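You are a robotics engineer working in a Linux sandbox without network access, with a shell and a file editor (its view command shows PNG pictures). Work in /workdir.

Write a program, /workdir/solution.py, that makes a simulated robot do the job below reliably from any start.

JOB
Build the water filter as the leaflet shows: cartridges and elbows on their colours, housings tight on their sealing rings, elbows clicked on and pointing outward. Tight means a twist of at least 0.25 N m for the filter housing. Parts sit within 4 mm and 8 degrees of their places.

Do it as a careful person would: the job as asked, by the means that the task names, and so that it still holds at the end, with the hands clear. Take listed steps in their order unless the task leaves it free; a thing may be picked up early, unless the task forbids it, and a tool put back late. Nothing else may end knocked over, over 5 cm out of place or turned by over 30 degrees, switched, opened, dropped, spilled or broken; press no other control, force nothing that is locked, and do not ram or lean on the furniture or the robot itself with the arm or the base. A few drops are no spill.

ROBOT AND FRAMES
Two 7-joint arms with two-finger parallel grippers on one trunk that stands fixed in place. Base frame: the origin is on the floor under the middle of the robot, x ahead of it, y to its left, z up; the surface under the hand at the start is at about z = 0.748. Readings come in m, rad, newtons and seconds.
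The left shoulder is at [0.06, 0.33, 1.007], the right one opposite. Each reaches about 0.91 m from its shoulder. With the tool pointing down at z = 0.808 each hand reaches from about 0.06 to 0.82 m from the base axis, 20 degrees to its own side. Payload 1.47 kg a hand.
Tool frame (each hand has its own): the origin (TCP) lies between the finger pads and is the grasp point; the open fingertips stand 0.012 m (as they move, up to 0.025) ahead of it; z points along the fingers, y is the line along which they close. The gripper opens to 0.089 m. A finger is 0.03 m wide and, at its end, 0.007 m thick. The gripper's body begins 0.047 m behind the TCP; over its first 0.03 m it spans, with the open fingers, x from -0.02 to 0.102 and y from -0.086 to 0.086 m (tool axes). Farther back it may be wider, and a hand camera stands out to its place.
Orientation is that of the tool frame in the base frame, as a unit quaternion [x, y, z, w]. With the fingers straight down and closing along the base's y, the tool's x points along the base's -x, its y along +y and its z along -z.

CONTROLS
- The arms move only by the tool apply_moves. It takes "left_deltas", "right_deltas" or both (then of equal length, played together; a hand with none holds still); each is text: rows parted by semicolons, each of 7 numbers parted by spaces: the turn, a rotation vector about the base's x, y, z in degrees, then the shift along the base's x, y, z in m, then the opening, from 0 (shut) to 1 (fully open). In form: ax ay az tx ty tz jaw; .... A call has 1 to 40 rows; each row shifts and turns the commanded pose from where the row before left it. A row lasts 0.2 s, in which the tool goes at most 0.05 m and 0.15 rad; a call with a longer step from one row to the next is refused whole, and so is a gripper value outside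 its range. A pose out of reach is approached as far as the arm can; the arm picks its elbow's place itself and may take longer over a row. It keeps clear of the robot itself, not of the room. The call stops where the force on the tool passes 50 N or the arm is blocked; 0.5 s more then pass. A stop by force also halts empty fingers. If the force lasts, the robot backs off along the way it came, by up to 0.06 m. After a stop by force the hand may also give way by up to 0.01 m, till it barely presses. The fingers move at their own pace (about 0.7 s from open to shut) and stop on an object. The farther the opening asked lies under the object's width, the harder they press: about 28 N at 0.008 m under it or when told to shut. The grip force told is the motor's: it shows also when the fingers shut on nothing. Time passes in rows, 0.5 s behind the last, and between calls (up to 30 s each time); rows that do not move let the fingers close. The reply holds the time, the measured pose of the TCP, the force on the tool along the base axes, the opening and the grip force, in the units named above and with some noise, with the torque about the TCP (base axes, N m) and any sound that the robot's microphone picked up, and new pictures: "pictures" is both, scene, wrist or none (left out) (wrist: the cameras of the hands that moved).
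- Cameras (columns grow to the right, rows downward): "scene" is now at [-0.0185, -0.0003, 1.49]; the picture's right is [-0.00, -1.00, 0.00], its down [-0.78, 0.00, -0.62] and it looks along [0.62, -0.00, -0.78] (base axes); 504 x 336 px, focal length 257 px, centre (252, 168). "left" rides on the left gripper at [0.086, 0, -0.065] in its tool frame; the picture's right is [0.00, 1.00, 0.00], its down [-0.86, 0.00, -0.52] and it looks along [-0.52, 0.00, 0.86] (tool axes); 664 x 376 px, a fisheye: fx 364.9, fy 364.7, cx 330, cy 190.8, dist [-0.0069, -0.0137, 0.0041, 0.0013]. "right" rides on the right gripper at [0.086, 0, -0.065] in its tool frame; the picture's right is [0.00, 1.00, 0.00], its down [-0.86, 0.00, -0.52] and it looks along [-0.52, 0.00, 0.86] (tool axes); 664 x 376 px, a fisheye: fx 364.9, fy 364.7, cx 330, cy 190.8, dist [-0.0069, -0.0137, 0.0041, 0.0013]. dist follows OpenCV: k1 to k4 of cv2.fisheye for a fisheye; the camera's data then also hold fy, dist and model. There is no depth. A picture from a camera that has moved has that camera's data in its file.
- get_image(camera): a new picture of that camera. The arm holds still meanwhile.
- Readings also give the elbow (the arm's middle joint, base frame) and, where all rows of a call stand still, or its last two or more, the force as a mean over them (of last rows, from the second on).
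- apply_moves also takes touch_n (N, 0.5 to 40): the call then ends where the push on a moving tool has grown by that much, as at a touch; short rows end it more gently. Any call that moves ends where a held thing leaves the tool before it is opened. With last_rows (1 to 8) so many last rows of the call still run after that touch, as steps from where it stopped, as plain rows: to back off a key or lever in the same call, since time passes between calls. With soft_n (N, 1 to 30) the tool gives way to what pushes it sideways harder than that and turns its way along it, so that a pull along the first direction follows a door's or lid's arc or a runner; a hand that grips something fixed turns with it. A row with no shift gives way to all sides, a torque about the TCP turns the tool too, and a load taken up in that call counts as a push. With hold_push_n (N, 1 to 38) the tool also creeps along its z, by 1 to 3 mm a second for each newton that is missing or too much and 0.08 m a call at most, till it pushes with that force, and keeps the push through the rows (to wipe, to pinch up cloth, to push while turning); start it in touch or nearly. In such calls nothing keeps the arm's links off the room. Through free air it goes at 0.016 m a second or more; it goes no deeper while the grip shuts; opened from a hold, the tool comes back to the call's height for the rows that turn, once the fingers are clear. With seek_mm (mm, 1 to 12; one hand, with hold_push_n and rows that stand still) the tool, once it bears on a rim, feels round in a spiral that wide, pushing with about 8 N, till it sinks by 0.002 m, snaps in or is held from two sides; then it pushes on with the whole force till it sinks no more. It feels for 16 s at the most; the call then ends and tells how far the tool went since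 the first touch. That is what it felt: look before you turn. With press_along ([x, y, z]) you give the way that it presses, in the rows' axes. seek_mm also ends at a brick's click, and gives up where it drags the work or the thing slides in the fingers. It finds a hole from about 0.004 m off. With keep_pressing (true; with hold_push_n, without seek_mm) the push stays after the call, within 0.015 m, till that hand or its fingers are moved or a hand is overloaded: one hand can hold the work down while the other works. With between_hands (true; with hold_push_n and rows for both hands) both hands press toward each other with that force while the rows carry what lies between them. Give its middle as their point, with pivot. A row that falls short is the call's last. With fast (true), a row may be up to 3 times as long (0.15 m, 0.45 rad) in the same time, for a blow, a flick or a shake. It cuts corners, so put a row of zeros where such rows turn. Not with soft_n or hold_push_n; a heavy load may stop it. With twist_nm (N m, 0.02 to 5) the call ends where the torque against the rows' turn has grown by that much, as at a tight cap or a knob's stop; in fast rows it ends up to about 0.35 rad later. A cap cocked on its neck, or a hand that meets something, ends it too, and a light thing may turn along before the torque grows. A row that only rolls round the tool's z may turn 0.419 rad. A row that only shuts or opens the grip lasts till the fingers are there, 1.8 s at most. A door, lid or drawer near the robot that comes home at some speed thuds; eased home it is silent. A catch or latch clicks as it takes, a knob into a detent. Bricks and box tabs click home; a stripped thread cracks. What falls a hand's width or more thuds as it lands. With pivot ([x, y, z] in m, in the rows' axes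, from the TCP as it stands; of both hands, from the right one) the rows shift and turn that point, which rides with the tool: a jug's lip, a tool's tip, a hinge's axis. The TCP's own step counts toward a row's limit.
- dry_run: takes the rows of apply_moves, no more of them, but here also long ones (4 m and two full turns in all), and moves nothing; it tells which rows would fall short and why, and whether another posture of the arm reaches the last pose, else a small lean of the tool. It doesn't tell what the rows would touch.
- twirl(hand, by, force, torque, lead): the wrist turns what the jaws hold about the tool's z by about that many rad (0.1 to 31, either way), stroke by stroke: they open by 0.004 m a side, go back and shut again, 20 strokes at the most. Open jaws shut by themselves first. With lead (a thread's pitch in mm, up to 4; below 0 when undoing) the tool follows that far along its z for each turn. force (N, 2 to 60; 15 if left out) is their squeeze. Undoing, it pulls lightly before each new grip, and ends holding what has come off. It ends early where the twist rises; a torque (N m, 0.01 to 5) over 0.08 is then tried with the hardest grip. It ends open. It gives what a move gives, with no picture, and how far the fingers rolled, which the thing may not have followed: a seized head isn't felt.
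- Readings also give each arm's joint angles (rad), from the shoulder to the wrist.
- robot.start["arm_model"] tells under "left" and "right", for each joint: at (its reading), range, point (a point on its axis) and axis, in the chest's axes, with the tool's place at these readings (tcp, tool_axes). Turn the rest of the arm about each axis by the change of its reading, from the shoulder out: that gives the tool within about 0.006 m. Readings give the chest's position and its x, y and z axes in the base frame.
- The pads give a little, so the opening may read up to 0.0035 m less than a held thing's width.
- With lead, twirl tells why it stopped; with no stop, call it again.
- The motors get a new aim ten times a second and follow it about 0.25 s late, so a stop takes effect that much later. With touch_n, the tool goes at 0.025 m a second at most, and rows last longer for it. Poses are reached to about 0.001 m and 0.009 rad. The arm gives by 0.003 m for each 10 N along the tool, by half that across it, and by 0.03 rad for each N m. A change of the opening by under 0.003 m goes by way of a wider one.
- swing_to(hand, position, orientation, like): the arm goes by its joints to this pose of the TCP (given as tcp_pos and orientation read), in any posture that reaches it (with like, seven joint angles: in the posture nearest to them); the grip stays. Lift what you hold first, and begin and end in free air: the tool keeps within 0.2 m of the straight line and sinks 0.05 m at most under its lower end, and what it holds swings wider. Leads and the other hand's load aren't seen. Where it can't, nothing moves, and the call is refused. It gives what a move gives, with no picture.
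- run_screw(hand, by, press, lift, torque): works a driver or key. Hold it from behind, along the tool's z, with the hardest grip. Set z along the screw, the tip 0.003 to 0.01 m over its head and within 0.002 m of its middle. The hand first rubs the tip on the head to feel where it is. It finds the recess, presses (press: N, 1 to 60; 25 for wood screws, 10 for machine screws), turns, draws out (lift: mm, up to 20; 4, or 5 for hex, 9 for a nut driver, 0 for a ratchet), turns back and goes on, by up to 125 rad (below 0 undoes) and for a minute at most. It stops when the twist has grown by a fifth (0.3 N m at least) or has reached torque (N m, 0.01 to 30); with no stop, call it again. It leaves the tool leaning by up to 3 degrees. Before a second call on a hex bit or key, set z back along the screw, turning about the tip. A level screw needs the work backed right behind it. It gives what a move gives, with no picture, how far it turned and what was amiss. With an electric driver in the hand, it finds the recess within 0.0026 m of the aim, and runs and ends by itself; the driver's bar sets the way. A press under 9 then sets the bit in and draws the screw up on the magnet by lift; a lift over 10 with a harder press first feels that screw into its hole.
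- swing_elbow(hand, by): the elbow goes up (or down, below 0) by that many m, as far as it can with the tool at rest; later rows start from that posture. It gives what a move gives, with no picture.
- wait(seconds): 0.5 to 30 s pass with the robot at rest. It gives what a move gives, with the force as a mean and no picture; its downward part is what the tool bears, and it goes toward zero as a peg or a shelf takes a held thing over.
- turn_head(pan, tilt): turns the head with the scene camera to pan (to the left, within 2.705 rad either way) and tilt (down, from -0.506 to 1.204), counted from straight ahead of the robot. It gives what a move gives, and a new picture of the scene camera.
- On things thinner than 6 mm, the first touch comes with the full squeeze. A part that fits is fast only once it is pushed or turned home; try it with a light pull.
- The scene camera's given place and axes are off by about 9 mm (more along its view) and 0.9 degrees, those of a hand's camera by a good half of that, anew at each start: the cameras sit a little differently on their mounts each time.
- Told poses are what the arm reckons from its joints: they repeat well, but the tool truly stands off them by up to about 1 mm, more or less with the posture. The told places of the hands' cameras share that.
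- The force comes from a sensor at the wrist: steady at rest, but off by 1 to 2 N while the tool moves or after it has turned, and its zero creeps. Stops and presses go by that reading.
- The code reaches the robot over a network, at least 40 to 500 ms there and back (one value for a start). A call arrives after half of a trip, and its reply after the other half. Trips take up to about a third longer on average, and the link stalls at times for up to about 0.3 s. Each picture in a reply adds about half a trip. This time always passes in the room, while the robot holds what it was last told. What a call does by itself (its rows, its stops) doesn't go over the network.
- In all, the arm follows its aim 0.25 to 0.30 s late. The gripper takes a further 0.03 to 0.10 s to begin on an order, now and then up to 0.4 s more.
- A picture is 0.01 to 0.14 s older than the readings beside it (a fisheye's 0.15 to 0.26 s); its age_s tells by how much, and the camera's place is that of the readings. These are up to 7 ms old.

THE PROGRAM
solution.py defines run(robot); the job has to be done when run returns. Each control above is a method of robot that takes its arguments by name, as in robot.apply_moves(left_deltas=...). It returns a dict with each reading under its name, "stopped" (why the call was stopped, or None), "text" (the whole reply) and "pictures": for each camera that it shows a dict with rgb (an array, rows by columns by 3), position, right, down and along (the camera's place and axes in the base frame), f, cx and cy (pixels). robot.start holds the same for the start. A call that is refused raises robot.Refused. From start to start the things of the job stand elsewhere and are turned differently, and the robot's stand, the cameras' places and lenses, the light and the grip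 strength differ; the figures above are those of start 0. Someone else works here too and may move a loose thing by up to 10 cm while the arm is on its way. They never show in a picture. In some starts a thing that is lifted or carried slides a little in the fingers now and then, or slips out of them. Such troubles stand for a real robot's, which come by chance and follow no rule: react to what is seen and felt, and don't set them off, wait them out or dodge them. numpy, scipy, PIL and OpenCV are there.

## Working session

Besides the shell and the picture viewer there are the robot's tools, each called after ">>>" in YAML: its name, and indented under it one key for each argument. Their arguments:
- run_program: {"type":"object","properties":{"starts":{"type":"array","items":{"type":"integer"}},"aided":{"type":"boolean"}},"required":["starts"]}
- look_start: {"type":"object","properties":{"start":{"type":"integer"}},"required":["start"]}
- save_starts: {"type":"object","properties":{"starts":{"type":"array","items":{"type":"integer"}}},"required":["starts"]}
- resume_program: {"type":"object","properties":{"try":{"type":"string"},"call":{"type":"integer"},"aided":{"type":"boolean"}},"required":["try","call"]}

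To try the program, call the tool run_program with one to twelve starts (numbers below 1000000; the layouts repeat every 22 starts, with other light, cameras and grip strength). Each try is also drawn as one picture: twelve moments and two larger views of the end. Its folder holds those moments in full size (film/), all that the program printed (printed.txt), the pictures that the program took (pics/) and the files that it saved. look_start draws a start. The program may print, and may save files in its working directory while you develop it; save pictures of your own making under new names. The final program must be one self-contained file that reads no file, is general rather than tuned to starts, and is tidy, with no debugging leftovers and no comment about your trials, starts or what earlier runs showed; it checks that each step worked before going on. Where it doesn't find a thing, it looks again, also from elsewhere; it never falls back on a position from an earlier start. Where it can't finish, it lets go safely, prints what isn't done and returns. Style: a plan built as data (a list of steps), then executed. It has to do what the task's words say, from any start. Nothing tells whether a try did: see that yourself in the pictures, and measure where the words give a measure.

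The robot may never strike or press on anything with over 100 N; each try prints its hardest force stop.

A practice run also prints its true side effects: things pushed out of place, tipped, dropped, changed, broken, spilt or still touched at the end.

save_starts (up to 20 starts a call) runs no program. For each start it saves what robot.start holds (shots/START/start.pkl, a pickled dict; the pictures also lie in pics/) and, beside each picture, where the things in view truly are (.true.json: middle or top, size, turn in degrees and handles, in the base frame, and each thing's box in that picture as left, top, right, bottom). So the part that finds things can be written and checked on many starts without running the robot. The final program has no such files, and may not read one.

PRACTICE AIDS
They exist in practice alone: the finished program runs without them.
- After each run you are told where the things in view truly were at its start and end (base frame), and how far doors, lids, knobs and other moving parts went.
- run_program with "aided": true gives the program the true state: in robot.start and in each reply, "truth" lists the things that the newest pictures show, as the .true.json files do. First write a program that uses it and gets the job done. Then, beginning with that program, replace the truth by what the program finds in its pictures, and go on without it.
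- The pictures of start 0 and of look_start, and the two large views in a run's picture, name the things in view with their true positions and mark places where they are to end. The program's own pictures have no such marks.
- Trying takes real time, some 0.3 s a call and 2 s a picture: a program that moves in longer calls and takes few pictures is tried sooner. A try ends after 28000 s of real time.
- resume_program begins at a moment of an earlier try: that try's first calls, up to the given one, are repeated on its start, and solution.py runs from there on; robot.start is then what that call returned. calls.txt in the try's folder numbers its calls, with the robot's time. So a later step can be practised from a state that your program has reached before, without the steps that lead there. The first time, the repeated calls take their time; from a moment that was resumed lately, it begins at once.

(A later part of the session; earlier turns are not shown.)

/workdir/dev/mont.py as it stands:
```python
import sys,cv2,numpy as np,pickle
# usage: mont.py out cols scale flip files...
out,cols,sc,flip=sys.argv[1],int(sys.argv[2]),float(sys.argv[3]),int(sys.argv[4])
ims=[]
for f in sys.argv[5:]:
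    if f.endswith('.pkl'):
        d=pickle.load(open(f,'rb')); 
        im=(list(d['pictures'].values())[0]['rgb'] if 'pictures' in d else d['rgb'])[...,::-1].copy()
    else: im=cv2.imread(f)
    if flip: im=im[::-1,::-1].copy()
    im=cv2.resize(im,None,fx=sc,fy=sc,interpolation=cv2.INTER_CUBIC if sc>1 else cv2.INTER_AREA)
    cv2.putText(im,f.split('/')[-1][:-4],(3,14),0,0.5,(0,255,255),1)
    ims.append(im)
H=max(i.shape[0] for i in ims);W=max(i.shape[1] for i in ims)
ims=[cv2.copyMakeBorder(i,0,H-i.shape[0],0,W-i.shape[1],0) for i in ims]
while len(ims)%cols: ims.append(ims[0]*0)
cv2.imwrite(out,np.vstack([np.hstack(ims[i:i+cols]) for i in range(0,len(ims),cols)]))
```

View /workdir/dev/a.png

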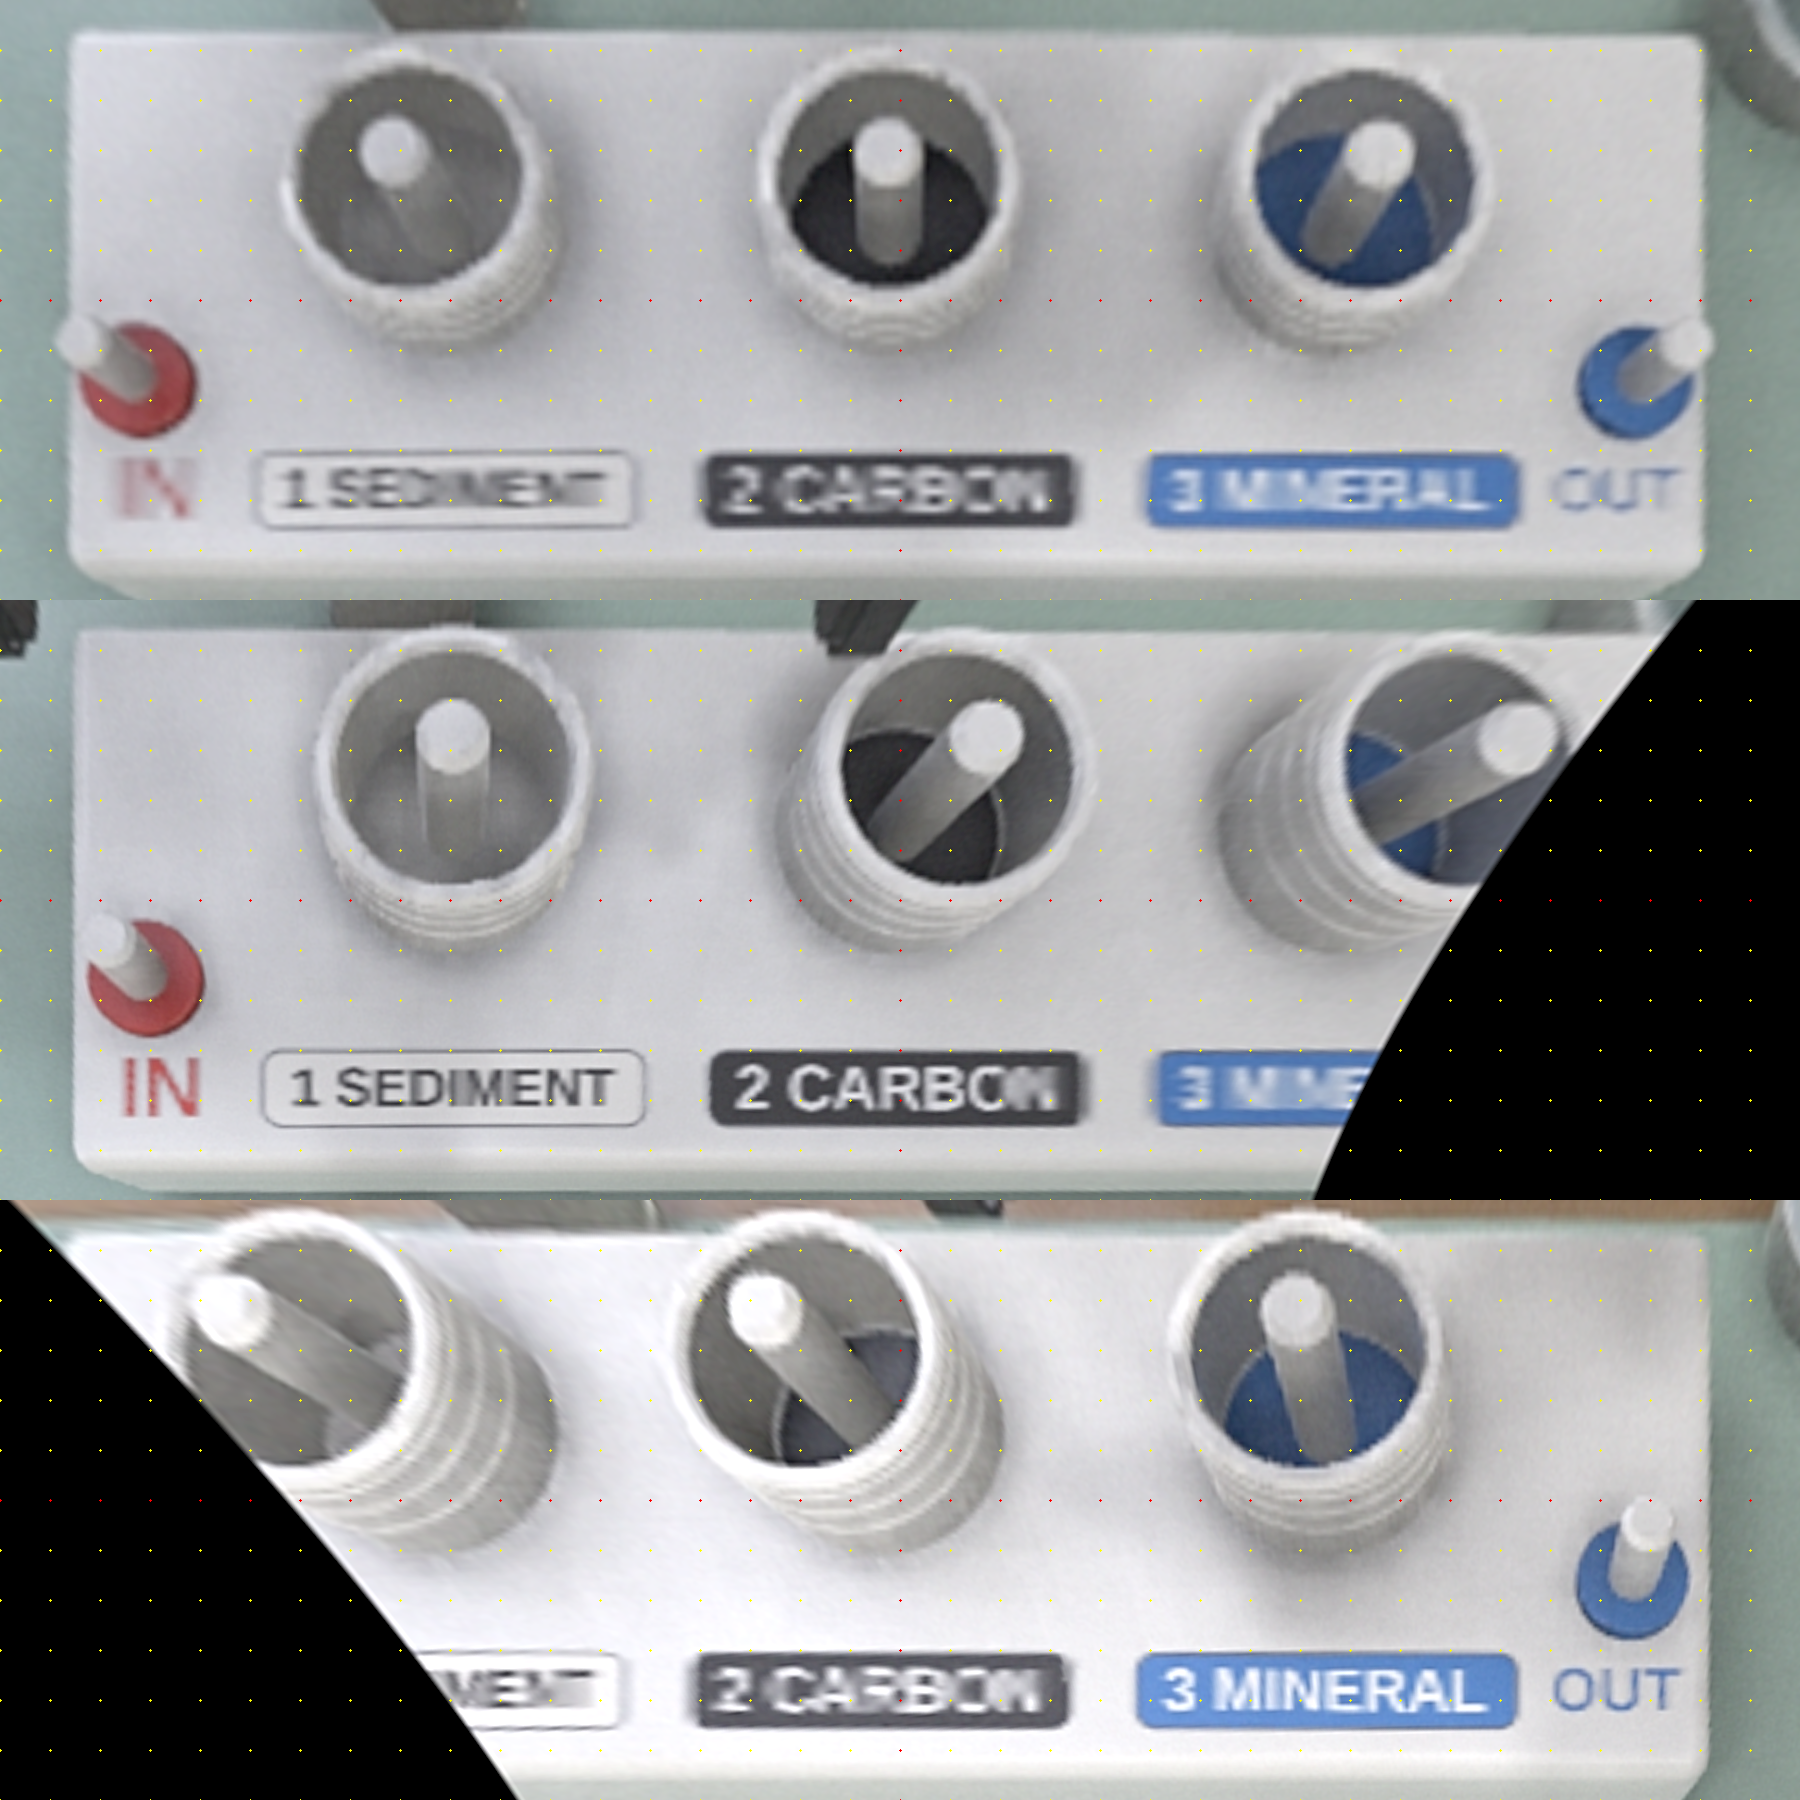

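View /workdir/dev/b.png

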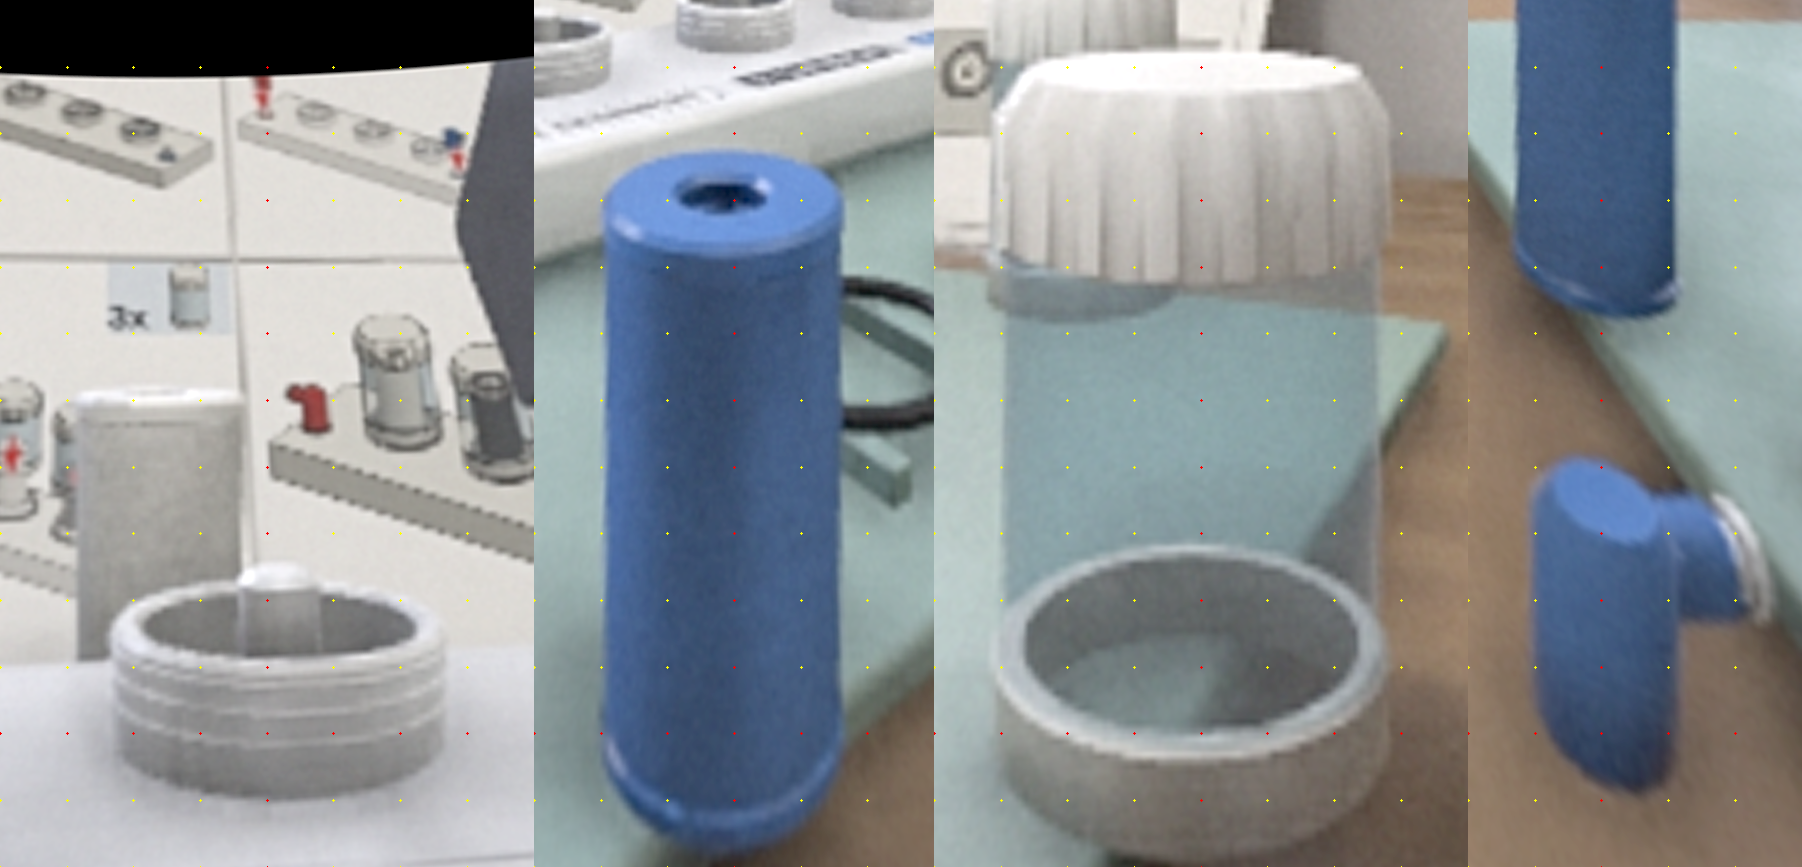

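```bash
cd /workdir; cat > dev/lib1.py <<'E'
import numpy as np, cv2, pickle, time
from scipy.spatial.transform import Rotation as Rot
R0=np.diag([1.,-1,-1])
SH={'left':np.array([0.06,0.33,1.007]),'right':np.array([0.06,-0.33,1.007])}
def rv(v): return Rot.from_rotvec(v).as_matrix()
def rz(a): return rv([0,0,np.radians(a)])
def ry(a): return rv([0,np.radians(a),0])
def ori(yaw,tilt=0): return rz(yaw)@ry(-tilt)@R0
def tip(w): return -0.030+np.sqrt(0.055**2-(w/2-0.009)**2)
def split(R):
    z=R[:,2]; ax=np.cross([0,0,-1],z); n=np.linalg.norm(ax)
    lean=ax/max(n,1e-9)*np.arctan2(n,-z[2]); x=rv(-lean)@R[:,0]
    return lean,np.arctan2(x[1],x[0])
def wrap(a): return (a+np.pi)%(2*np.pi)-np.pi
CAMP=np.array([0.086,0,-0.065]); CAMA=np.array([-0.5175,0,0.8557])
STD=None
class Bot:
    def __init__(s,robot):
        s.r=robot; s.last=robot.start; s.jaw={h:min(1,robot.start[h+'_width']/0.0887) if robot.start[h+'_grasp_force']<5 else 0 for h in('left','right')}; s.n=0
    def pose(s,h): return np.array(s.last[h+'_tcp_pos']),Rot.from_quat(s.last[h+'_orientation']).as_matrix()
    def say(s,h,tag):
        r=s.last
        ex={k:v for k,v in r.items() if not (k.startswith(('left_','right_','chest','head')) or k in('t','text','stopped','pictures','truth') or 'joints allow' in k)}
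        print(h[0],r['t'],tag,'p',r[h+'_tcp_pos'],'F',r[h+'_contact_force'],'M',r[h+'_moment'],'w',r[h+'_width'],r[h+'_grasp_force'],'q',np.degrees(r[h+'_joint angles']).round().astype(int),r['stopped'] or '',ex or '')
    def rows(s,h,rows,tag='rows',**kw):
        for i in range(0,len(rows),40):
            txt=';'.join(' '.join('%.5f'%v for v in r) for r in rows[i:i+40])
            s.last=s.r.apply_moves(**{h+'_deltas':txt},**kw)
            if s.last['stopped']: break
        if tag: s.say(h,tag)
        return s.last
    def still(s,h,n,**kw): return s.rows(h,[[0]*6+[s.jaw[h]]]*n,**kw)
    def grip(s,h,w): s.jaw[h]=min(1,w/0.0887); return s.still(h,2,tag='grip')
    def go(s,h,p=None,R=None,step=0.04,rstep=0.12,tail=2,ease=True,**kw):
        p0,Ra=s.pose(h)
        p=p0 if p is None else np.array(p,float); R=Ra if R is None else R
        def par(p,R):
            lean,yaw=split(R); d=p-0.247*R[:,2]-SH[h]; az=np.arctan2(d[1],d[0]); return lean,az+wrap(yaw-az)
        (l0,y0),(l1,y1)=par(p0,Ra),par(p,R)
        n=int(max(1,np.ceil(np.linalg.norm(p-p0)/step),np.ceil(np.hypot(np.linalg.norm(l1-l0),y1-y0)/rstep)))
        w=np.array([0.5]+[1]*(n-1)+[0.5,0.2]) if ease else np.ones(n); ts=np.cumsum(w)/w.sum()
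        rows=[];pp,Rp=p0,Ra
        for t in ts:
            pn=p0+(p-p0)*t; Rn=rv(l0+(l1-l0)*t)@rv([0,0,y0+(y1-y0)*t])@R0
            rows.append(list(np.degrees(Rot.from_matrix(Rn@Rp.T).as_rotvec()))+list(pn-pp)+[s.jaw[h]]); pp,Rp=pn,Rn
        s.rows(h,rows+[[0]*6+[s.jaw[h]]]*tail,tag=None,**kw)
        p1,R1=s.pose(h)
        s.say(h,f'go err {((p1-p)*1000).round(1)} {np.degrees(Rot.from_matrix(R1@R.T).as_rotvec()).round(1)}')
        return s.last
    def by(s,h,d,**kw): return s.go(h,s.pose(h)[0]+d,**kw)
    def down(s,h,d,f,step=0.002):
        n=int(np.ceil(d/step)); return s.rows(h,[[0,0,0,0,0,-d/n,s.jaw[h]]]*n,touch_n=f,tag='down')
    def snap(s,cam,name,show=None):
        r=s.r.get_image(camera=cam); r['state']={k:v for k,v in s.last.items() if k!='pictures'}
        pickle.dump(r,open(f'{s.n:03d}{name}.pkl','wb')); s.n+=1
        if show: print('   TRUTH',[(t['name'],t['centre'],t['yaw'],t['tilt'],{k:v for k,v in t.items() if k not in('name','centre','yaw','tilt','size','box','foot_top_z')}) for t in r['truth'] if show in t['name'] or 'base' in t['name']])
        return r
    def view(s,h,target,R,dist,name):
        c=np.array(target)-R@CAMA*dist
        s.go(h,c-R@CAMP,R)
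        return s.snap(h,name)
E
cat dev/lib1.py > solution.py; cat >> solution.py <<'E'
def run(robot):
    b=Bot(robot); Z=np.array([0,0,1.])
    b.go('left',[0.35,0.5,1.05],ori(0))
    h='right'
    # blue elbow, held by its sides
    b.go(h,[0.436,0.0,1.0],ori(0)); b.go(h,[0.436,0.12,0.9],ori(0)); b.grip(h,0.045)
    g=np.array([0.436,0.12,0.748+0.012+0.025])
    b.go(h,g+0.03*Z,ori(0)); b.go(h,g,ori(0)); b.go(h,g,ori(0)); b.snap(h,'e')
    b.grip(h,0); b.snap(h,'e','blue el'); b.go(h,g+0.12*Z); b.snap(h,'e','blue el')
    t=np.array([0.653,-0.109,0.798+0.037])
    b.go(h,t+0.07*Z,ori(-90)); b.go(h,t+0.02*Z,ori(-90)); b.go(h,t+0.02*Z,ori(-90)); b.snap(h,'e','blue el')
    b.down(h,0.025,3); b.snap(h,'e','blue el')
    for i in range(9): b.rows(h,[[0,0,0,0,0,-0.0012,0],[0]*7,[0]*7])
    b.snap(h,'e','blue el')
    for i in range(5): b.rows(h,[[0,0,0,0,0,0.002,0],[0]*7,[0]*7])
    b.grip(h,0.045); b.by(h,0.08*Z); b.snap(h,'e','blue el')
    # ring
    g=np.array([0.525,-0.05,0.7703+0.021-0.004])
    b.grip(h,0.072); b.go(h,g+0.12*Z,ori(0)); b.go(h,g+0.02*Z,ori(0)); b.go(h,g,ori(0));  b.go(h,g,ori(0)); b.snap(h,'r')
    b.grip(h,0.05); b.snap(h,'r','ring'); b.go(h,g+0.08*Z); b.snap(h,'r','ring')
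    t=np.array([0.685,-0.05,0.7983+0.017])
    b.go(h,t+0.05*Z,ori(0)); b.go(h,t+0.025*Z,ori(0)); b.go(h,t+0.025*Z,ori(0)); b.snap(h,'r','ring')
    b.down(h,0.026,3); b.snap(h,'r','ring')
    b.grip(h,0.072); b.by(h,0.08*Z); b.snap(h,'r','ring')
    # cartridge
    g=np.array([0.478,0.206,0.84])
    b.go(h,[0.6,-0.05,0.95]); b.go(h,g+0.1*Z,ori(40)); b.go(h,g,ori(40)); b.go(h,g,ori(40)); b.snap(h,'c')
    b.grip(h,0); b.go(h,g+0.12*Z); b.snap(h,'c','blue fil')
    t=np.array([0.685,-0.05,0.876])
    b.go(h,t+0.06*Z,ori(40)); b.go(h,t+0.03*Z,ori(40)); b.go(h,t+0.03*Z,ori(40)); b.snap(h,'c','blue fil')
    b.down(h,0.035,3); b.snap(h,'c','blue fil')
    for i in range(5): b.rows(h,[[0,0,0,0,0,-0.0012,0],[0]*7,[0]*7])
    b.snap(h,'c','blue fil')
    b.grip(h,0.06); b.by(h,0.05*Z); b.snap(h,'c','blue fil')
    # housing
    g=np.array([0.556,-0.289,0.859-0.004])
    b.grip(h,0.0887);b.go(h,g+0.1*Z,ori(0)); b.go(h,g,ori(0)); b.go(h,g,ori(0)); b.snap(h,'h')
    b.grip(h,0); b.go(h,g+0.135*Z); b.snap(h,'h','housing')
    t=np.array([0.685,-0.05,0.8005+0.095])
    b.go(h,t+0.085*Z,ori(90)); b.go(h,t+0.085*Z,ori(90)); b.snap(h,'h','housing')
E
```

```text
(no output)
```

>>> run_program:
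  starts: [0]
  aided: true

```text
start 0: the program ran to its end; ended at 138 s after 89 calls; force stops 0; side effects: filter bowl is still touched; picture: runs/006_start0/film.png
truly, at the start (base frame, m): filter base middle [0.67, 0.04, 0.79], turned -90.0 degrees; sealing ring middle [0.525, 0.13, 0.77], turned -90.0 degrees; white filter cartridge middle [0.761, 0.141, 0.8], turned -176.0 degrees; sealing ring middle [0.525, 0.04, 0.77], turned -90.0 degrees; black filter cartridge middle [0.72, 0.405, 0.788], turned 33.0 degrees; sealing ring middle [0.525, -0.05, 0.77], turned -90.0 degrees; blue filter cartridge middle [0.478, 0.206, 0.8], turned 113.0 degrees; filter housing middle [0.405, -0.138, 0.777], turned 96.0 degrees; filter housing middle [0.757, -0.178, 0.809], turned 81.0 degrees; filter housing middle [0.556, -0.289, 0.809], turned -146.0 degrees; red elbow connector middle [0.45, -0.033, 0.764], turned -12.0 degrees; blue elbow connector middle [0.439, 0.12, 0.764], turned 0.0 degrees; green draining board middle [0.62, 0.04, 0.758], turned -90.0 degrees
truly, at the end (base frame, m): filter base middle [0.67, 0.04, 0.79], turned -90.0 degrees; sealing ring middle [0.525, 0.13, 0.77], turned -90.0 degrees; white filter cartridge middle [0.761, 0.141, 0.8], turned -176.0 degrees; sealing ring middle [0.525, 0.04, 0.77], turned -90.0 degrees; black filter cartridge middle [0.72, 0.405, 0.788], turned 33.0 degrees; sealing ring middle [0.684, -0.049, 0.809], turned -91.0 degrees; blue filter cartridge middle [0.696, -0.044, 0.849], turned 119.0 degrees; filter housing middle [0.405, -0.138, 0.777], turned 96.0 degrees; filter housing middle [0.757, -0.178, 0.809], turned 81.0 degrees; filter housing middle [0.685, -0.062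, 0.937], turned -58.0 degrees; red elbow connector middle [0.45, -0.033, 0.764], turned -12.0 degrees; blue elbow connector middle [0.652, -0.113, 0.827], turned -90.0 degrees; green draining board middle [0.62, 0.04, 0.758], turned -90.0 degrees; water filter leaflet middle [0.92, 0.009, 0.881], turned -90.0 degrees
3.3 rows p [0.6857, -0.0503, 0.8999] F [-0.7, -0.7, 6.2] M [-0.01, 0.13, 0.01] w 0.0344 28.1 q [ 33  52 -19  53  15  77 -22]  
r 114.5 rows p [0.686, -0.05, 0.8999] F [-1.2, -0.8, 8.5] M [0.0, 0.16, 0.0] w 0.0344 28.5 q [ 33  52 -19  53  15  77 -22]  
   TRUTH [('filter base', [0.67, 0.04, 0.79], -90.0, 0, {}), ('blue filter cartridge', [0.686, -0.05, 0.86], 113.0, 1, {})]
r 117.1 grip p [0.6859, -0.0499, 0.8999] F [0.2, 0.0, 0.1] M [-0.01, 0.02, 0.0] w 0.0599 0.1 q [ 33  52 -19  53  15  78 -22]  
r 119.0 go err [-0.5 -0.6 -6.6] [0. 0. 0.] p [0.6854, -0.0505, 0.9433] F [-0.2, -0.1, 0.1] M [0.02, -0.03, 0.0] w 0.0599 0.1 q [ 32  52 -18  45  14  85 -21]  
   TRUTH [('filter base', [0.67, 0.04, 0.79], -90.0, 0, {}), ('blue filter cartridge', [0.693, -0.049, 0.85], 112.0, 18, {})]
r 120.7 grip p [0.6854, -0.0504, 0.9434] F [-0.1, -0.2, 0.2] M [0.05, -0.02, 0.0] w 0.0887 0.1 q [ 32  52 -18  45  14  85 -21]  
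r 123.6 go err [0.3 0.6 0.8] [-0.3 -0.1  0. ] p [0.5563, -0.2884, 0.9558] F [-0.2, -0.2, 0.1] M [0.04, -0.02, 0.0] w 0.0887 0.0 q [ 36   7 -32 112   4  62   2]  
r 125.7 go err [-0.4 -0.7 -0.9] [0.2 0.1 0.1] p [0.5556, -0.2897, 0.8541] F [0.0, -0.6, 0.4] M [0.1, 0.0, 0.0] w 0.0887 0.1 q [ 36  16 -32 120  12  48  -4]  
r 127.4 go err [-0.3  0.4  0.5] [0.2 0.1 0.1] p [0.5557, -0.2886, 0.8555] F [-0.2, -0.1, 0.1] M [0.02, -0.03, 0.01] w 0.0887 0.1 q [ 36  16 -32 120  12  48  -4]  
r 129.0 grip p [0.5562, -0.2883, 0.8555] F [0.0, -0.1, 0.3] M [0.02, 0.07, 0.01] w 0.0589 27.8 q [ 36  16 -33 119  11  48  -3]  
r 131.3 go err [ 0.1 -0.3 -0.2] [-0.1 -0.   0. ] p [0.5561, -0.2893, 0.9898] F [-0.2, 0.1, -0.3] M [0.0, -0.03, 0.0] w 0.0589 28.1 q [ 37   6 -33 108   3  68   2]  
   TRUTH [('filter base', [0.67, 0.04, 0.79], -90.0, 0, {}), ('filter housing', [0.405, -0.138, 0.777], 96.0, 90, {}), ('filter housing', [0.757, -0.178, 0.809], 81.0, 0, {}), ('filter housing', [0.557, -0.29, 0.944], -146.0, 0, {})]
r 135.8 go err [-1.4  0.4 -0.4] [-0.1  0.6 -0.3] p [0.6836, -0.0496, 0.9801] F [-0.9, -1.5, 1.0] M [-0.06, 0.18, -0.04] w 0.0589 27.2 q [ 27  59 -12  25  10  97 -68]  
r 137.5 go err [ 0.3 -0.8 -0.3] [-0.1 -0.1  0.1] p [0.6853, -0.0508, 0.9802] F [-1.1, -1.3, -0.1] M [-0.05, 0.16, -0.03] w 0.0589 27.8 q [ 28  56 -13  31  11  94 -69]  
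   TRUTH [('filter base', [0.67, 0.04, 0.79], -90.0, 0, {}), ('filter housing', [0.405, -0.138, 0.777], 96.0, 90, {}), ('filter housing', [0.757, -0.178, 0.809], 81.0, 0, {}), ('filter housing', [0.685, -0.062, 0.937], -58.0, 21, {})]
```

```bash
cd /workdir/runs; D=$(ls -d 0*_start0 | tail -1); cut -c1-330 $D/printed.txt | sed 's/the force on the tool changed by.*got//'; tail -2 $D/calls.txt; cd ..; python3 dev/mont.py dev/a.png 4 0.68 0 runs/$D/0*.pkl
```

```text
l 6.9 go err [ 1.3  0.5 -0.3] [-0.1  0.   0. ] p [0.3513, 0.5005, 1.0497] F [-0.2, -0.1, 0.4] M [-0.02, -0.01, -0.03] w 0.0887 0.0 q [-12 -29 -15 129  -7  79 -23]  
r 13.8 go err [0.4 0.9 0.4] [ 0.   0.1 -0.2] p [0.4364, 0.0009, 1.0004] F [-1.4, 0.2, -0.4] M [0.03, -0.22, 0.05] w 0.0887 0.0 q [ 70   6 -30 105   3  70  39]  
r 16.1 go err [-1.   0.4 -0.4] [ 0.1 -0.2  0.3] p [0.435, 0.1204, 0.8996] F [-1.5, 0.1, -0.6] M [0.05, -0.23, 0.04] w 0.0887 0.0 q [ 74  28 -30  94  16  61  40]  
r 17.6 grip p [0.435, 0.1203, 0.8998] F [-1.5, 0.3, -0.9] M [0.02, -0.23, 0.04] w 0.0452 0.1 q [ 74  28 -30  94  16  61  40]  
r 19.7 go err [ 0.9 -0.5 -0. ] [-0.2  0.  -0.1] p [0.4369, 0.1195, 0.815] F [-1.4, 0.2, 0.0] M [0.05, -0.22, 0.05] w 0.0452 0.0 q [ 74  36 -28  98  20  52  37]  
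r 21.4 go err [0.  0.1 0.3] [ 0.2  0.1 -0.2] p [0.436, 0.1201, 0.7853] F [-1.5, 0.5, -0.6] M [0.0, -0.23, 0.05] w 0.0452 0.1 q [ 72  38 -26  99  22  48  36]  
r 23.0 go err [ 0.3  0.  -0.5] [-0.3  0.   0.3] p [0.4363, 0.12, 0.7845] F [-1.6, 0.3, -0.5] M [0.02, -0.24, 0.05] w 0.0452 0.0 q [ 72  39 -26  98  22  48  36]  
r 24.7 grip p [0.4362, 0.12, 0.7844] F [-1.6, 0.5, -0.2] M [0.0, -0.25, 0.05] w 0.02 27.6 q [ 72  39 -26  98  22  48  36]  
   TRUTH [('filter base', [0.67, 0.04, 0.79], -90.0, 0, {}), ('blue elbow connector', [0.44, 0.12, 0.765], 0.0, 0, {})]
r 27.2 go err [-0.8  0.1  0.6] [0. 0. 0.] p [0.4352, 0.1201, 0.9056] F [-1.3, 0.4, -0.5] M [0.01, -0.2, 0.05] w 0.02 28.0 q [ 74  28 -29  93  15  63  41]  
   TRUTH [('filter base', [0.67, 0.04, 0.79], -90.0, 0, {}), ('blue elbow connector', [0.439, 0.12, 0.886], 0.0, 0, {})]
r 31.7 go err [0.1 0.2 0.7] [ 0.  -0.2 -0.2] p [0.6531, -0.1088, 0.9057] F [-1.5, 0.3, -0.3] M [0.0, -0.24, 0.04] w 0.02 27.9 q [ 51  44 -47  77  32  72  93]  
r 33.6 go err [ 0.1  0.4 -0.5] [ 0.  -0.2 -0.2] p [0.6531, -0.1086, 0.8545] F [-1.2, -0.2, -0.3] M [0.07, -0.19, 0.04] w 0.02 27.4 q [ 51  47 -45  81  34  66  92]  
r 35.3 go err [-0.2 -0.5 -0.2] [-0.   0.5  0.4] p [0.6528, -0.1095, 0.8548] F [-1.1, 0.2, -0.3] M [0.03, -0.16, 0.04] w 0.02 28.2 q [ 51  47 -44  80  34  67  92]  
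   TRUTH [('filter base', [0.67, 0.04, 0.79], -90.0, 0, {}), ('blue elbow connector', [0.653, -0.113, 0.835], -90.0, 0, {})]
r 37.4 down p [0.6529, -0.109, 0.8482] F [-0.3, 0.4, 0.2] M [0.01, -0.04, 0.0] w 0.02 28.1 q [ 50  47 -44  80  34  66  92] stopped in row 6 (right hand):  {'stopped in row 6 (right hand)': "the force 
   TRUTH [('filter base', [0.67, 0.04, 0.79], -90.0, 0, {}), ('blue elbow connector', [0.653, -0.113, 0.828], -90.0, 0, {})]
r 38.9 rows p [0.6529, -0.1093, 0.8482] F [-0.4, 2.1, 2.2] M [0.09, -0.02, -0.01] w 0.02 27.6 q [ 50  47 -44  81  34  66  91]  
r 40.1 rows p [0.6528, -0.1092, 0.8481] F [-1.2, 1.5, 3.5] M [0.09, 0.03, 0.0] w 0.02 28.1 q [ 50  47 -44  80  34  66  91]  
r 41.5 rows p [0.653, -0.1091, 0.8477] F [-2.0, 1.4, 5.1] M [0.07, 0.05, 0.01] w 0.02 27.3 q [ 50  47 -44  81  34  66  91]  
r 42.8 rows p [0.653, -0.1087, 0.8473] F [-2.3, 1.4, 6.0] M [0.07, 0.1, 0.0] w 0.02 28.1 q [ 50  47 -44  80  34  66  91]  
r 44.0 rows p [0.6524, -0.1089, 0.8441] F [-1.7, 2.4, 3.8] M [0.1, -0.01, 0.0] w 0.02 27.5 q [ 50  48 -44  81  34  66  91]  
r 45.3 rows p [0.6522, -0.1087, 0.8427] F [-0.4, 2.0, 3.0] M [0.16, 0.01, -0.01] w 0.02 28.4 q [ 50  48 -44  81  34  65  91]  
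r 46.6 rows p [0.6525, -0.1084, 0.8413] F [-2.3, 2.7, 3.8] M [0.02, 0.07, -0.01] w 0.02 28.1 q [ 50  48 -43  81  34  66  91]  
r 47.9 rows p [0.6524, -0.1085, 0.8413] F [-0.6, 2.5, 3.5] M [0.07, 0.04, 0.0] w 0.02 27.6 q [ 50  48 -43  81  34  65  91]  
r 49.2 rows p [0.6524, -0.1085, 0.8409] F [-1.8, 2.0, 6.0] M [0.07, 0.08, -0.01] w 0.02 28.0 q [ 50  48 -43  81  34  65  91]  
   TRUTH [('filter base', [0.67, 0.04, 0.79], -90.0, 0, {}), ('blue elbow connector', [0.652, -0.112, 0.821], -90.0, 3, {})]
r 50.7 rows p [0.6524, -0.1085, 0.8409] F [0.2, 2.5, 1.9] M [0.08, 0.0, -0.01] w 0.02 28.0 q [ 50  48 -43  81  34  65  91]  
r 52.0 rows p [0.6523, -0.1084, 0.8409] F [1.9, 3.0, -1.4] M [0.08, -0.04, -0.01] w 0.02 28.1 q [ 50  48 -43  81  34  65  91]  
r 53.3 rows p [0.6524, -0.1084, 0.8409] F [1.5, 3.0, -3.2] M [0.13, -0.02, -0.01] w 0.02 27.6 q [ 50  48 -43  81  34  65  91]  
r 54.5 rows p [0.6521, -0.1086, 0.8428] F [1.5, 2.9, -3.1] M [0.13, -0.03, -0.01] w 0.02 27.9 q [ 50  48 -43  81  34  66  91]  
r 55.8 rows p [0.6522, -0.1088, 0.8463] F [-0.4, 2.3, -0.8] M [0.16, -0.02, -0.01] w 0.02 27.5 q [ 50  47 -43  81  34  66  92]  
r 57.1 grip p [0.6526, -0.1096, 0.8475] F [0.1, -0.4, -0.4] M [0.06, 0.0, -0.01] w 0.0448 0.0 q [ 51  47 -44  81  34  66  92]  
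r 59.0 go err [-0.1 -0.2  0.1] [0. 0. 0.] p [0.6525, -0.1098, 0.9276] F [-0.3, -0.2, -0.4] M [0.04, -0.05, -0.01] w 0.0448 0.1 q [ 50  42 -45  74  30  75  94]  
   TRUTH [('filter base', [0.67, 0.04, 0.79], -90.0, 0, {}), ('blue elbow connector', [0.652, -0.113, 0.827], -90.0, 5, {})]
r 60.5 grip p [0.6525, -0.1097, 0.9275] F [-0.1, -0.2, -0.4] M [0.03, -0.02, -0.01] w 0.072 0.0 q [ 50  42 -45  74  30  75  94]  
r 64.8 go err [-0.6  0.2  0.1] [ 0.1  0.  -0.1] p [0.5244, -0.0498, 0.9074] F [-0.2, -0.2, -0.2] M [0.04, -0.04, 0.01] w 0.072 0.1 q [ 61  20 -33 105  13  59  23]  
r 67.0 go err [0.8 0.2 0.2] [ 0.1  0.  -0.1] p [0.5258, -0.0498, 0.8075] F [-1.0, -0.5, -0.3] M [0.1, -0.16, 0.01] w 0.072 0.0 q [ 59  29 -30 110  20  46  17]  
r 68.6 go err [-0.1 -0.5 -0.4] [ 0.1  0.  -0.1] p [0.5249, -0.0505, 0.7869] F [-0.1, -0.2, 0.1] M [0.04, -0.02, 0.01] w 0.072 0.0 q [ 58  32 -29 111  22  43  17]  
r 70.3 go err [-0.4  0.1  0.9] [-0.5  0.   0.5] p [0.5246, -0.0499, 0.7882] F [-0.6, -0.3, -0.6] M [0.06, -0.1, 0.01] w 0.072 0.0 q [ 58  32 -29 110  21  44  17]  
r 72.4 grip p [0.5246, -0.05, 0.7882] F [-0.6, -0.2, -0.4] M [0.04, -0.11, 0.01] w 0.0589 27.5 q [ 58  32 -29 110  21  44  17]  
   TRUTH [('filter base', [0.67, 0.04, 0.79], -90.0, 0, {}), ('sealing ring', [0.525, 0.13, 0.77], -90.0, 0, {}), ('sealing ring', [0.525, 0.04, 0.77], -90.0, 0, {}), ('sealing ring', [0.525, -0.05, 0.772], -90.0, 4, {})]
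r 74.5 go err [ 0.8  0.2 -0.5] [0. 0. 0.] p [0.5258, -0.0498, 0.8668] F [-0.7, -0.3, -0.8] M [0.06, -0.11, 0.0] w 0.0589 27.6 q [ 60  23 -32 107  15  54  21]  
   TRUTH [('filter base', [0.67, 0.04, 0.79], -90.0, 0, {}), ('sealing ring', [0.525, 0.13, 0.77], -90.0, 0, {}), ('sealing ring', [0.525, 0.04, 0.77], -90.0, 0, {}), ('sealing ring', [0.526, -0.05, 0.85], -90.0, 4, {})]
r 77.0 go err [-0.6  0.1 -0.2] [ 0.3 -0.2 -0.1] p [0.6844, -0.0499, 0.8651] F [-0.8, -0.5, -0.1] M [0.09, -0.13, 0.01] w 0.0589 27.2 q [ 39  53 -28  59  23  72  14]  
r 78.7 go err [0.  0.1 0.6] [-0.2  0.2 -0.1] p [0.685, -0.0499, 0.8409] F [-0.2, -0.2, -0.4] M [0.05, -0.03, 0.0] w 0.0589 28.1 q [ 39  55 -27  59  23  71  14]  
r 80.4 go err [-0.3  0.1  0.1] [-0.2  0.2 -0.2] p [0.6847, -0.0499, 0.8404] F [-0.9, -0.1, -0.5] M [0.03, -0.14, 0.01] w 0.0589 27.8 q [ 39  55 -27  59  23  70  14]  
   TRUTH [('filter base', [0.67, 0.04, 0.79], -90.0, 0, {}), ('sealing ring', [0.525, 0.13, 0.77], -90.0, 0, {}), ('sealing ring', [0.525, 0.04, 0.77], -90.0, 0, {}), ('sealing ring', [0.685, -0.05, 0.824], -91.0, 3, {})]
r 82.4 down p [0.6849, -0.0493, 0.8331] F [0.1, 0.0, 0.8] M [0.0, 0.06, 0.01] w 0.0589 27.5 q [ 39  55 -27  60  23  69  14] stopped in row 6 (right hand):  {'stopped in row 6 (right hand)': "the force
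   TRUTH [('filter base', [0.67, 0.04, 0.79], -90.0, 0, {}), ('sealing ring', [0.525, 0.13, 0.77], -90.0, 0, {}), ('sealing ring', [0.525, 0.04, 0.77], -90.0, 0, {}), ('sealing ring', [0.685, -0.05, 0.816], -90.0, 3, {})]
r 83.9 grip p [0.6849, -0.0504, 0.833] F [0.3, -0.1, 0.1] M [0.01, 0.04, 0.0] w 0.0727 0.0 q [ 39  55 -27  61  23  69  14]  
r 85.8 go err [ 0.3  0.2 -0.2] [0. 0. 0.] p [0.6852, -0.0502, 0.9128] F [0.4, 0.2, -0.1] M [-0.04, 0.06, 0.0] w 0.0727 0.1 q [ 37  52 -27  52  21  80  16]  
   TRUTH [('filter base', [0.67, 0.04, 0.79], -90.0, 0, {}), ('sealing ring', [0.525, 0.13, 0.77], -90.0, 0, {}), ('sealing ring', [0.525, 0.04, 0.77], -90.0, 0, {}), ('sealing ring', [0.684, -0.049, 0.809], -91.0, 23, {})]
r 88.1 go err [-0.2  0.3  0.1] [0. 0. 0.] p [0.5998, -0.0497, 0.9501] F [0.5, -0.3, 0.0] M [0.05, 0.08, 0.0] w 0.0727 0.0 q [ 49  31 -30  81  16  72  18]  
r 91.2 go err [ 0.7 -0.2  0.5] [ 0.2  0.1 -0.2] p [0.4787, 0.2058, 0.9405] F [0.5, 0.1, -0.2] M [-0.02, 0.09, 0.0] w 0.0727 0.0 q [ 59  49 -16  51  12  82   7]  
r 93.3 go err [-0.1  0.1 -0.1] [0.2 0.1 0.2] p [0.4779, 0.2061, 0.8399] F [0.6, 0.2, 0.1] M [-0.04, 0.09, 0.0] w 0.0727 0.1 q [ 62  51 -17  63  15  67   5]  
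r 95.0 go err [-0.1  0.1 -0.1] [-0.4  0.1  0.2] p [0.4779, 0.2061, 0.8399] F [0.6, 0.4, 0.2] M [-0.06, 0.08, 0.0] w 0.0727 0.0 q [ 62  52 -17  63  14  68   5]  
r 96.7 grip p [0.478, 0.2061, 0.84] F [0.6, 0.1, 0.1] M [-0.02, 0.08, 0.0] w 0.0344 27.4 q [ 62  52 -17  63  14  68   6]  
r 99.0 go err [ 0.3  0.1 -0.3] [0. 0. 0.] p [0.4783, 0.2061, 0.9597] F [0.7, 0.1, -1.2] M [-0.01, 0.11, -0.01] w 0.0344 27.9 q [ 59  51 -17  44  13  87   8]  
   TRUTH [('filter base', [0.67, 0.04, 0.79], -90.0, 0, {}), ('blue filter cartridge', [0.478, 0.206, 0.92], 113.0, 0, {})]
r 102.5 go err [0.1 0.1 0.3] [ 0.2 -0.3 -0.1] p [0.6851, -0.0499, 0.9363] F [0.5, 0.0, -0.8] M [-0.01, 0.08, -0.01] w 0.0344 28.0 q [ 33  51 -19  49  15  82 -21]  
r 104.2 go err [-0.7  0.5  0.1] [-0.2 -0.2  0.4] p [0.6843, -0.0495, 0.9061] F [0.6, 0.0, -0.6] M [0.0, 0.09, 0.0] w 0.0344 28.0 q [ 34  51 -19  54  15  77 -22]  
r 105.9 go err [0.6 0.  0.2] [ 0.1  0.3 -0.1] p [0.6856, -0.05, 0.9062] F [0.5, 0.2, -0.8] M [-0.04, 0.07, -0.01] w 0.0344 27.7 q [ 33  52 -19  52  15  78 -22]  
   TRUTH [('filter base', [0.67, 0.04, 0.79], -90.0, 0, {}), ('blue filter cartridge', [0.685, -0.05, 0.866], 113.0, 1, {})]
r 107.9 down p [0.6856, -0.0503, 0.8999] F [0.4, -0.2, 0.3] M [0.02, 0.05, 0.0] w 0.0344 27.6 q [ 33  52 -19  53  15  77 -22] stopped in row 6 (right hand):  {'stopped in row 6 (right hand)': "the for
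   TRUTH [('filter base', [0.67, 0.04, 0.79], -90.0, 0, {}), ('blue filter cartridge', [0.686, -0.05, 0.86], 113.0, 1, {})]
r 109.4 rows p [0.6857, -0.0503, 0.8999] F [0.1, -0.4, 2.3] M [0.04, 0.04, 0.01] w 0.0344 28.2 q [ 33  52 -19  53  15  77 -22]  
r 110.7 rows p [0.6856, -0.0504, 0.8999] F [-0.2, -0.3, 3.4] M [0.01, 0.06, 0.01] w 0.0344 27.7 q [ 33  52 -19  53  15  77 -22]  
r 112.0 rows p [0.6857, -0.0503, 0.8999] F [-0.5, -0.5, 4.8] M [-0.01, 0.1, 0.01] w 0.0344 27.3 q [ 33  52 -19  53  15  77 -22]  
r 113.3 rows p [0.6857, -0.0503, 0.8999] F [-0.7, -0.7, 6.2] M [-0.01, 0.13, 0.01] w 0.0344 28.1 q [ 33  52 -19  53  15  77 -22]  
r 114.5 rows p [0.686, -0.05, 0.8999] F [-1.2, -0.8, 8.5] M [0.0, 0.16, 0.0] w 0.0344 28.5 q [ 33  52 -19  53  15  77 -22]  
   TRUTH [('filter base', [0.67, 0.04, 0.79], -90.0, 0, {}), ('blue filter cartridge', [0.686, -0.05, 0.86], 113.0, 1, {})]
r 117.1 grip p [0.6859, -0.0499, 0.8999] F [0.2, 0.0, 0.1] M [-0.01, 0.02, 0.0] w 0.0599 0.1 q [ 33  52 -19  53  15  78 -22]  
r 119.0 go err [-0.5 -0.6 -6.6] [0. 0. 0.] p [0.6854, -0.0505, 0.9433] F [-0.2, -0.1, 0.1] M [0.02, -0.03, 0.0] w 0.0599 0.1 q [ 32  52 -18  45  14  85 -21]  
   TRUTH [('filter base', [0.67, 0.04, 0.79], -90.0, 0, {}), ('blue filter cartridge', [0.693, -0.049, 0.85], 112.0, 18, {})]
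r 120.7 grip p [0.6854, -0.0504, 0.9434] F [-0.1, -0.2, 0.2] M [0.05, -0.02, 0.0] w 0.0887 0.1 q [ 32  52 -18  45  14  85 -21]  
r 123.6 go err [0.3 0.6 0.8] [-0.3 -0.1  0. ] p [0.5563, -0.2884, 0.9558] F [-0.2, -0.2, 0.1] M [0.04, -0.02, 0.0] w 0.0887 0.0 q [ 36   7 -32 112   4  62   2]  
r 125.7 go err [-0.4 -0.7 -0.9] [0.2 0.1 0.1] p [0.5556, -0.2897, 0.8541] F [0.0, -0.6, 0.4] M [0.1, 0.0, 0.0] w 0.0887 0.1 q [ 36  16 -32 120  12  48  -4]  
r 127.4 go err [-0.3  0.4  0.5] [0.2 0.1 0.1] p [0.5557, -0.2886, 0.8555] F [-0.2, -0.1, 0.1] M [0.02, -0.03, 0.01] w 0.0887 0.1 q [ 36  16 -32 120  12  48  -4]  
r 129.0 grip p [0.5562, -0.2883, 0.8555] F [0.0, -0.1, 0.3] M [0.02, 0.07, 0.01] w 0.0589 27.8 q [ 36  16 -33 119  11  48  -3]  
r 131.3 go err [ 0.1 -0.3 -0.2] [-0.1 -0.   0. ] p [0.5561, -0.2893, 0.9898] F [-0.2, 0.1, -0.3] M [0.0, -0.03, 0.0] w 0.0589 28.1 q [ 37   6 -33 108   3  68   2]  
   TRUTH [('filter base', [0.67, 0.04, 0.79], -90.0, 0, {}), ('filter housing', [0.405, -0.138, 0.777], 96.0, 90, {}), ('filter housing', [0.757, -0.178, 0.809], 81.0, 0, {}), ('filter housing', [0.557, -0.29, 0.944], -146.0, 0, {})]
r 135.8 go err [-1.4  0.4 -0.4] [-0.1  0.6 -0.3] p [0.6836, -0.0496, 0.9801] F [-0.9, -1.5, 1.0] M [-0.06, 0.18, -0.04] w 0.0589 27.2 q [ 27  59 -12  25  10  97 -68]  
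r 137.5 go err [ 0.3 -0.8 -0.3] [-0.1 -0.1  0.1] p [0.6853, -0.0508, 0.9802] F [-1.1, -1.3, -0.1] M [-0.05, 0.16, -0.03] w 0.0589 27.8 q [ 28  56 -13  31  11  94 -69]  
   TRUTH [('filter base', [0.67, 0.04, 0.79], -90.0, 0, {}), ('filter housing', [0.405, -0.138, 0.777], 96.0, 90, {}), ('filter housing', [0.757, -0.178, 0.809], 81.0, 0, {}), ('filter housing', [0.685, -0.062, 0.937], -58.0, 21, {})]
88 137.5 s apply_moves
89 137.7 s get_image
```

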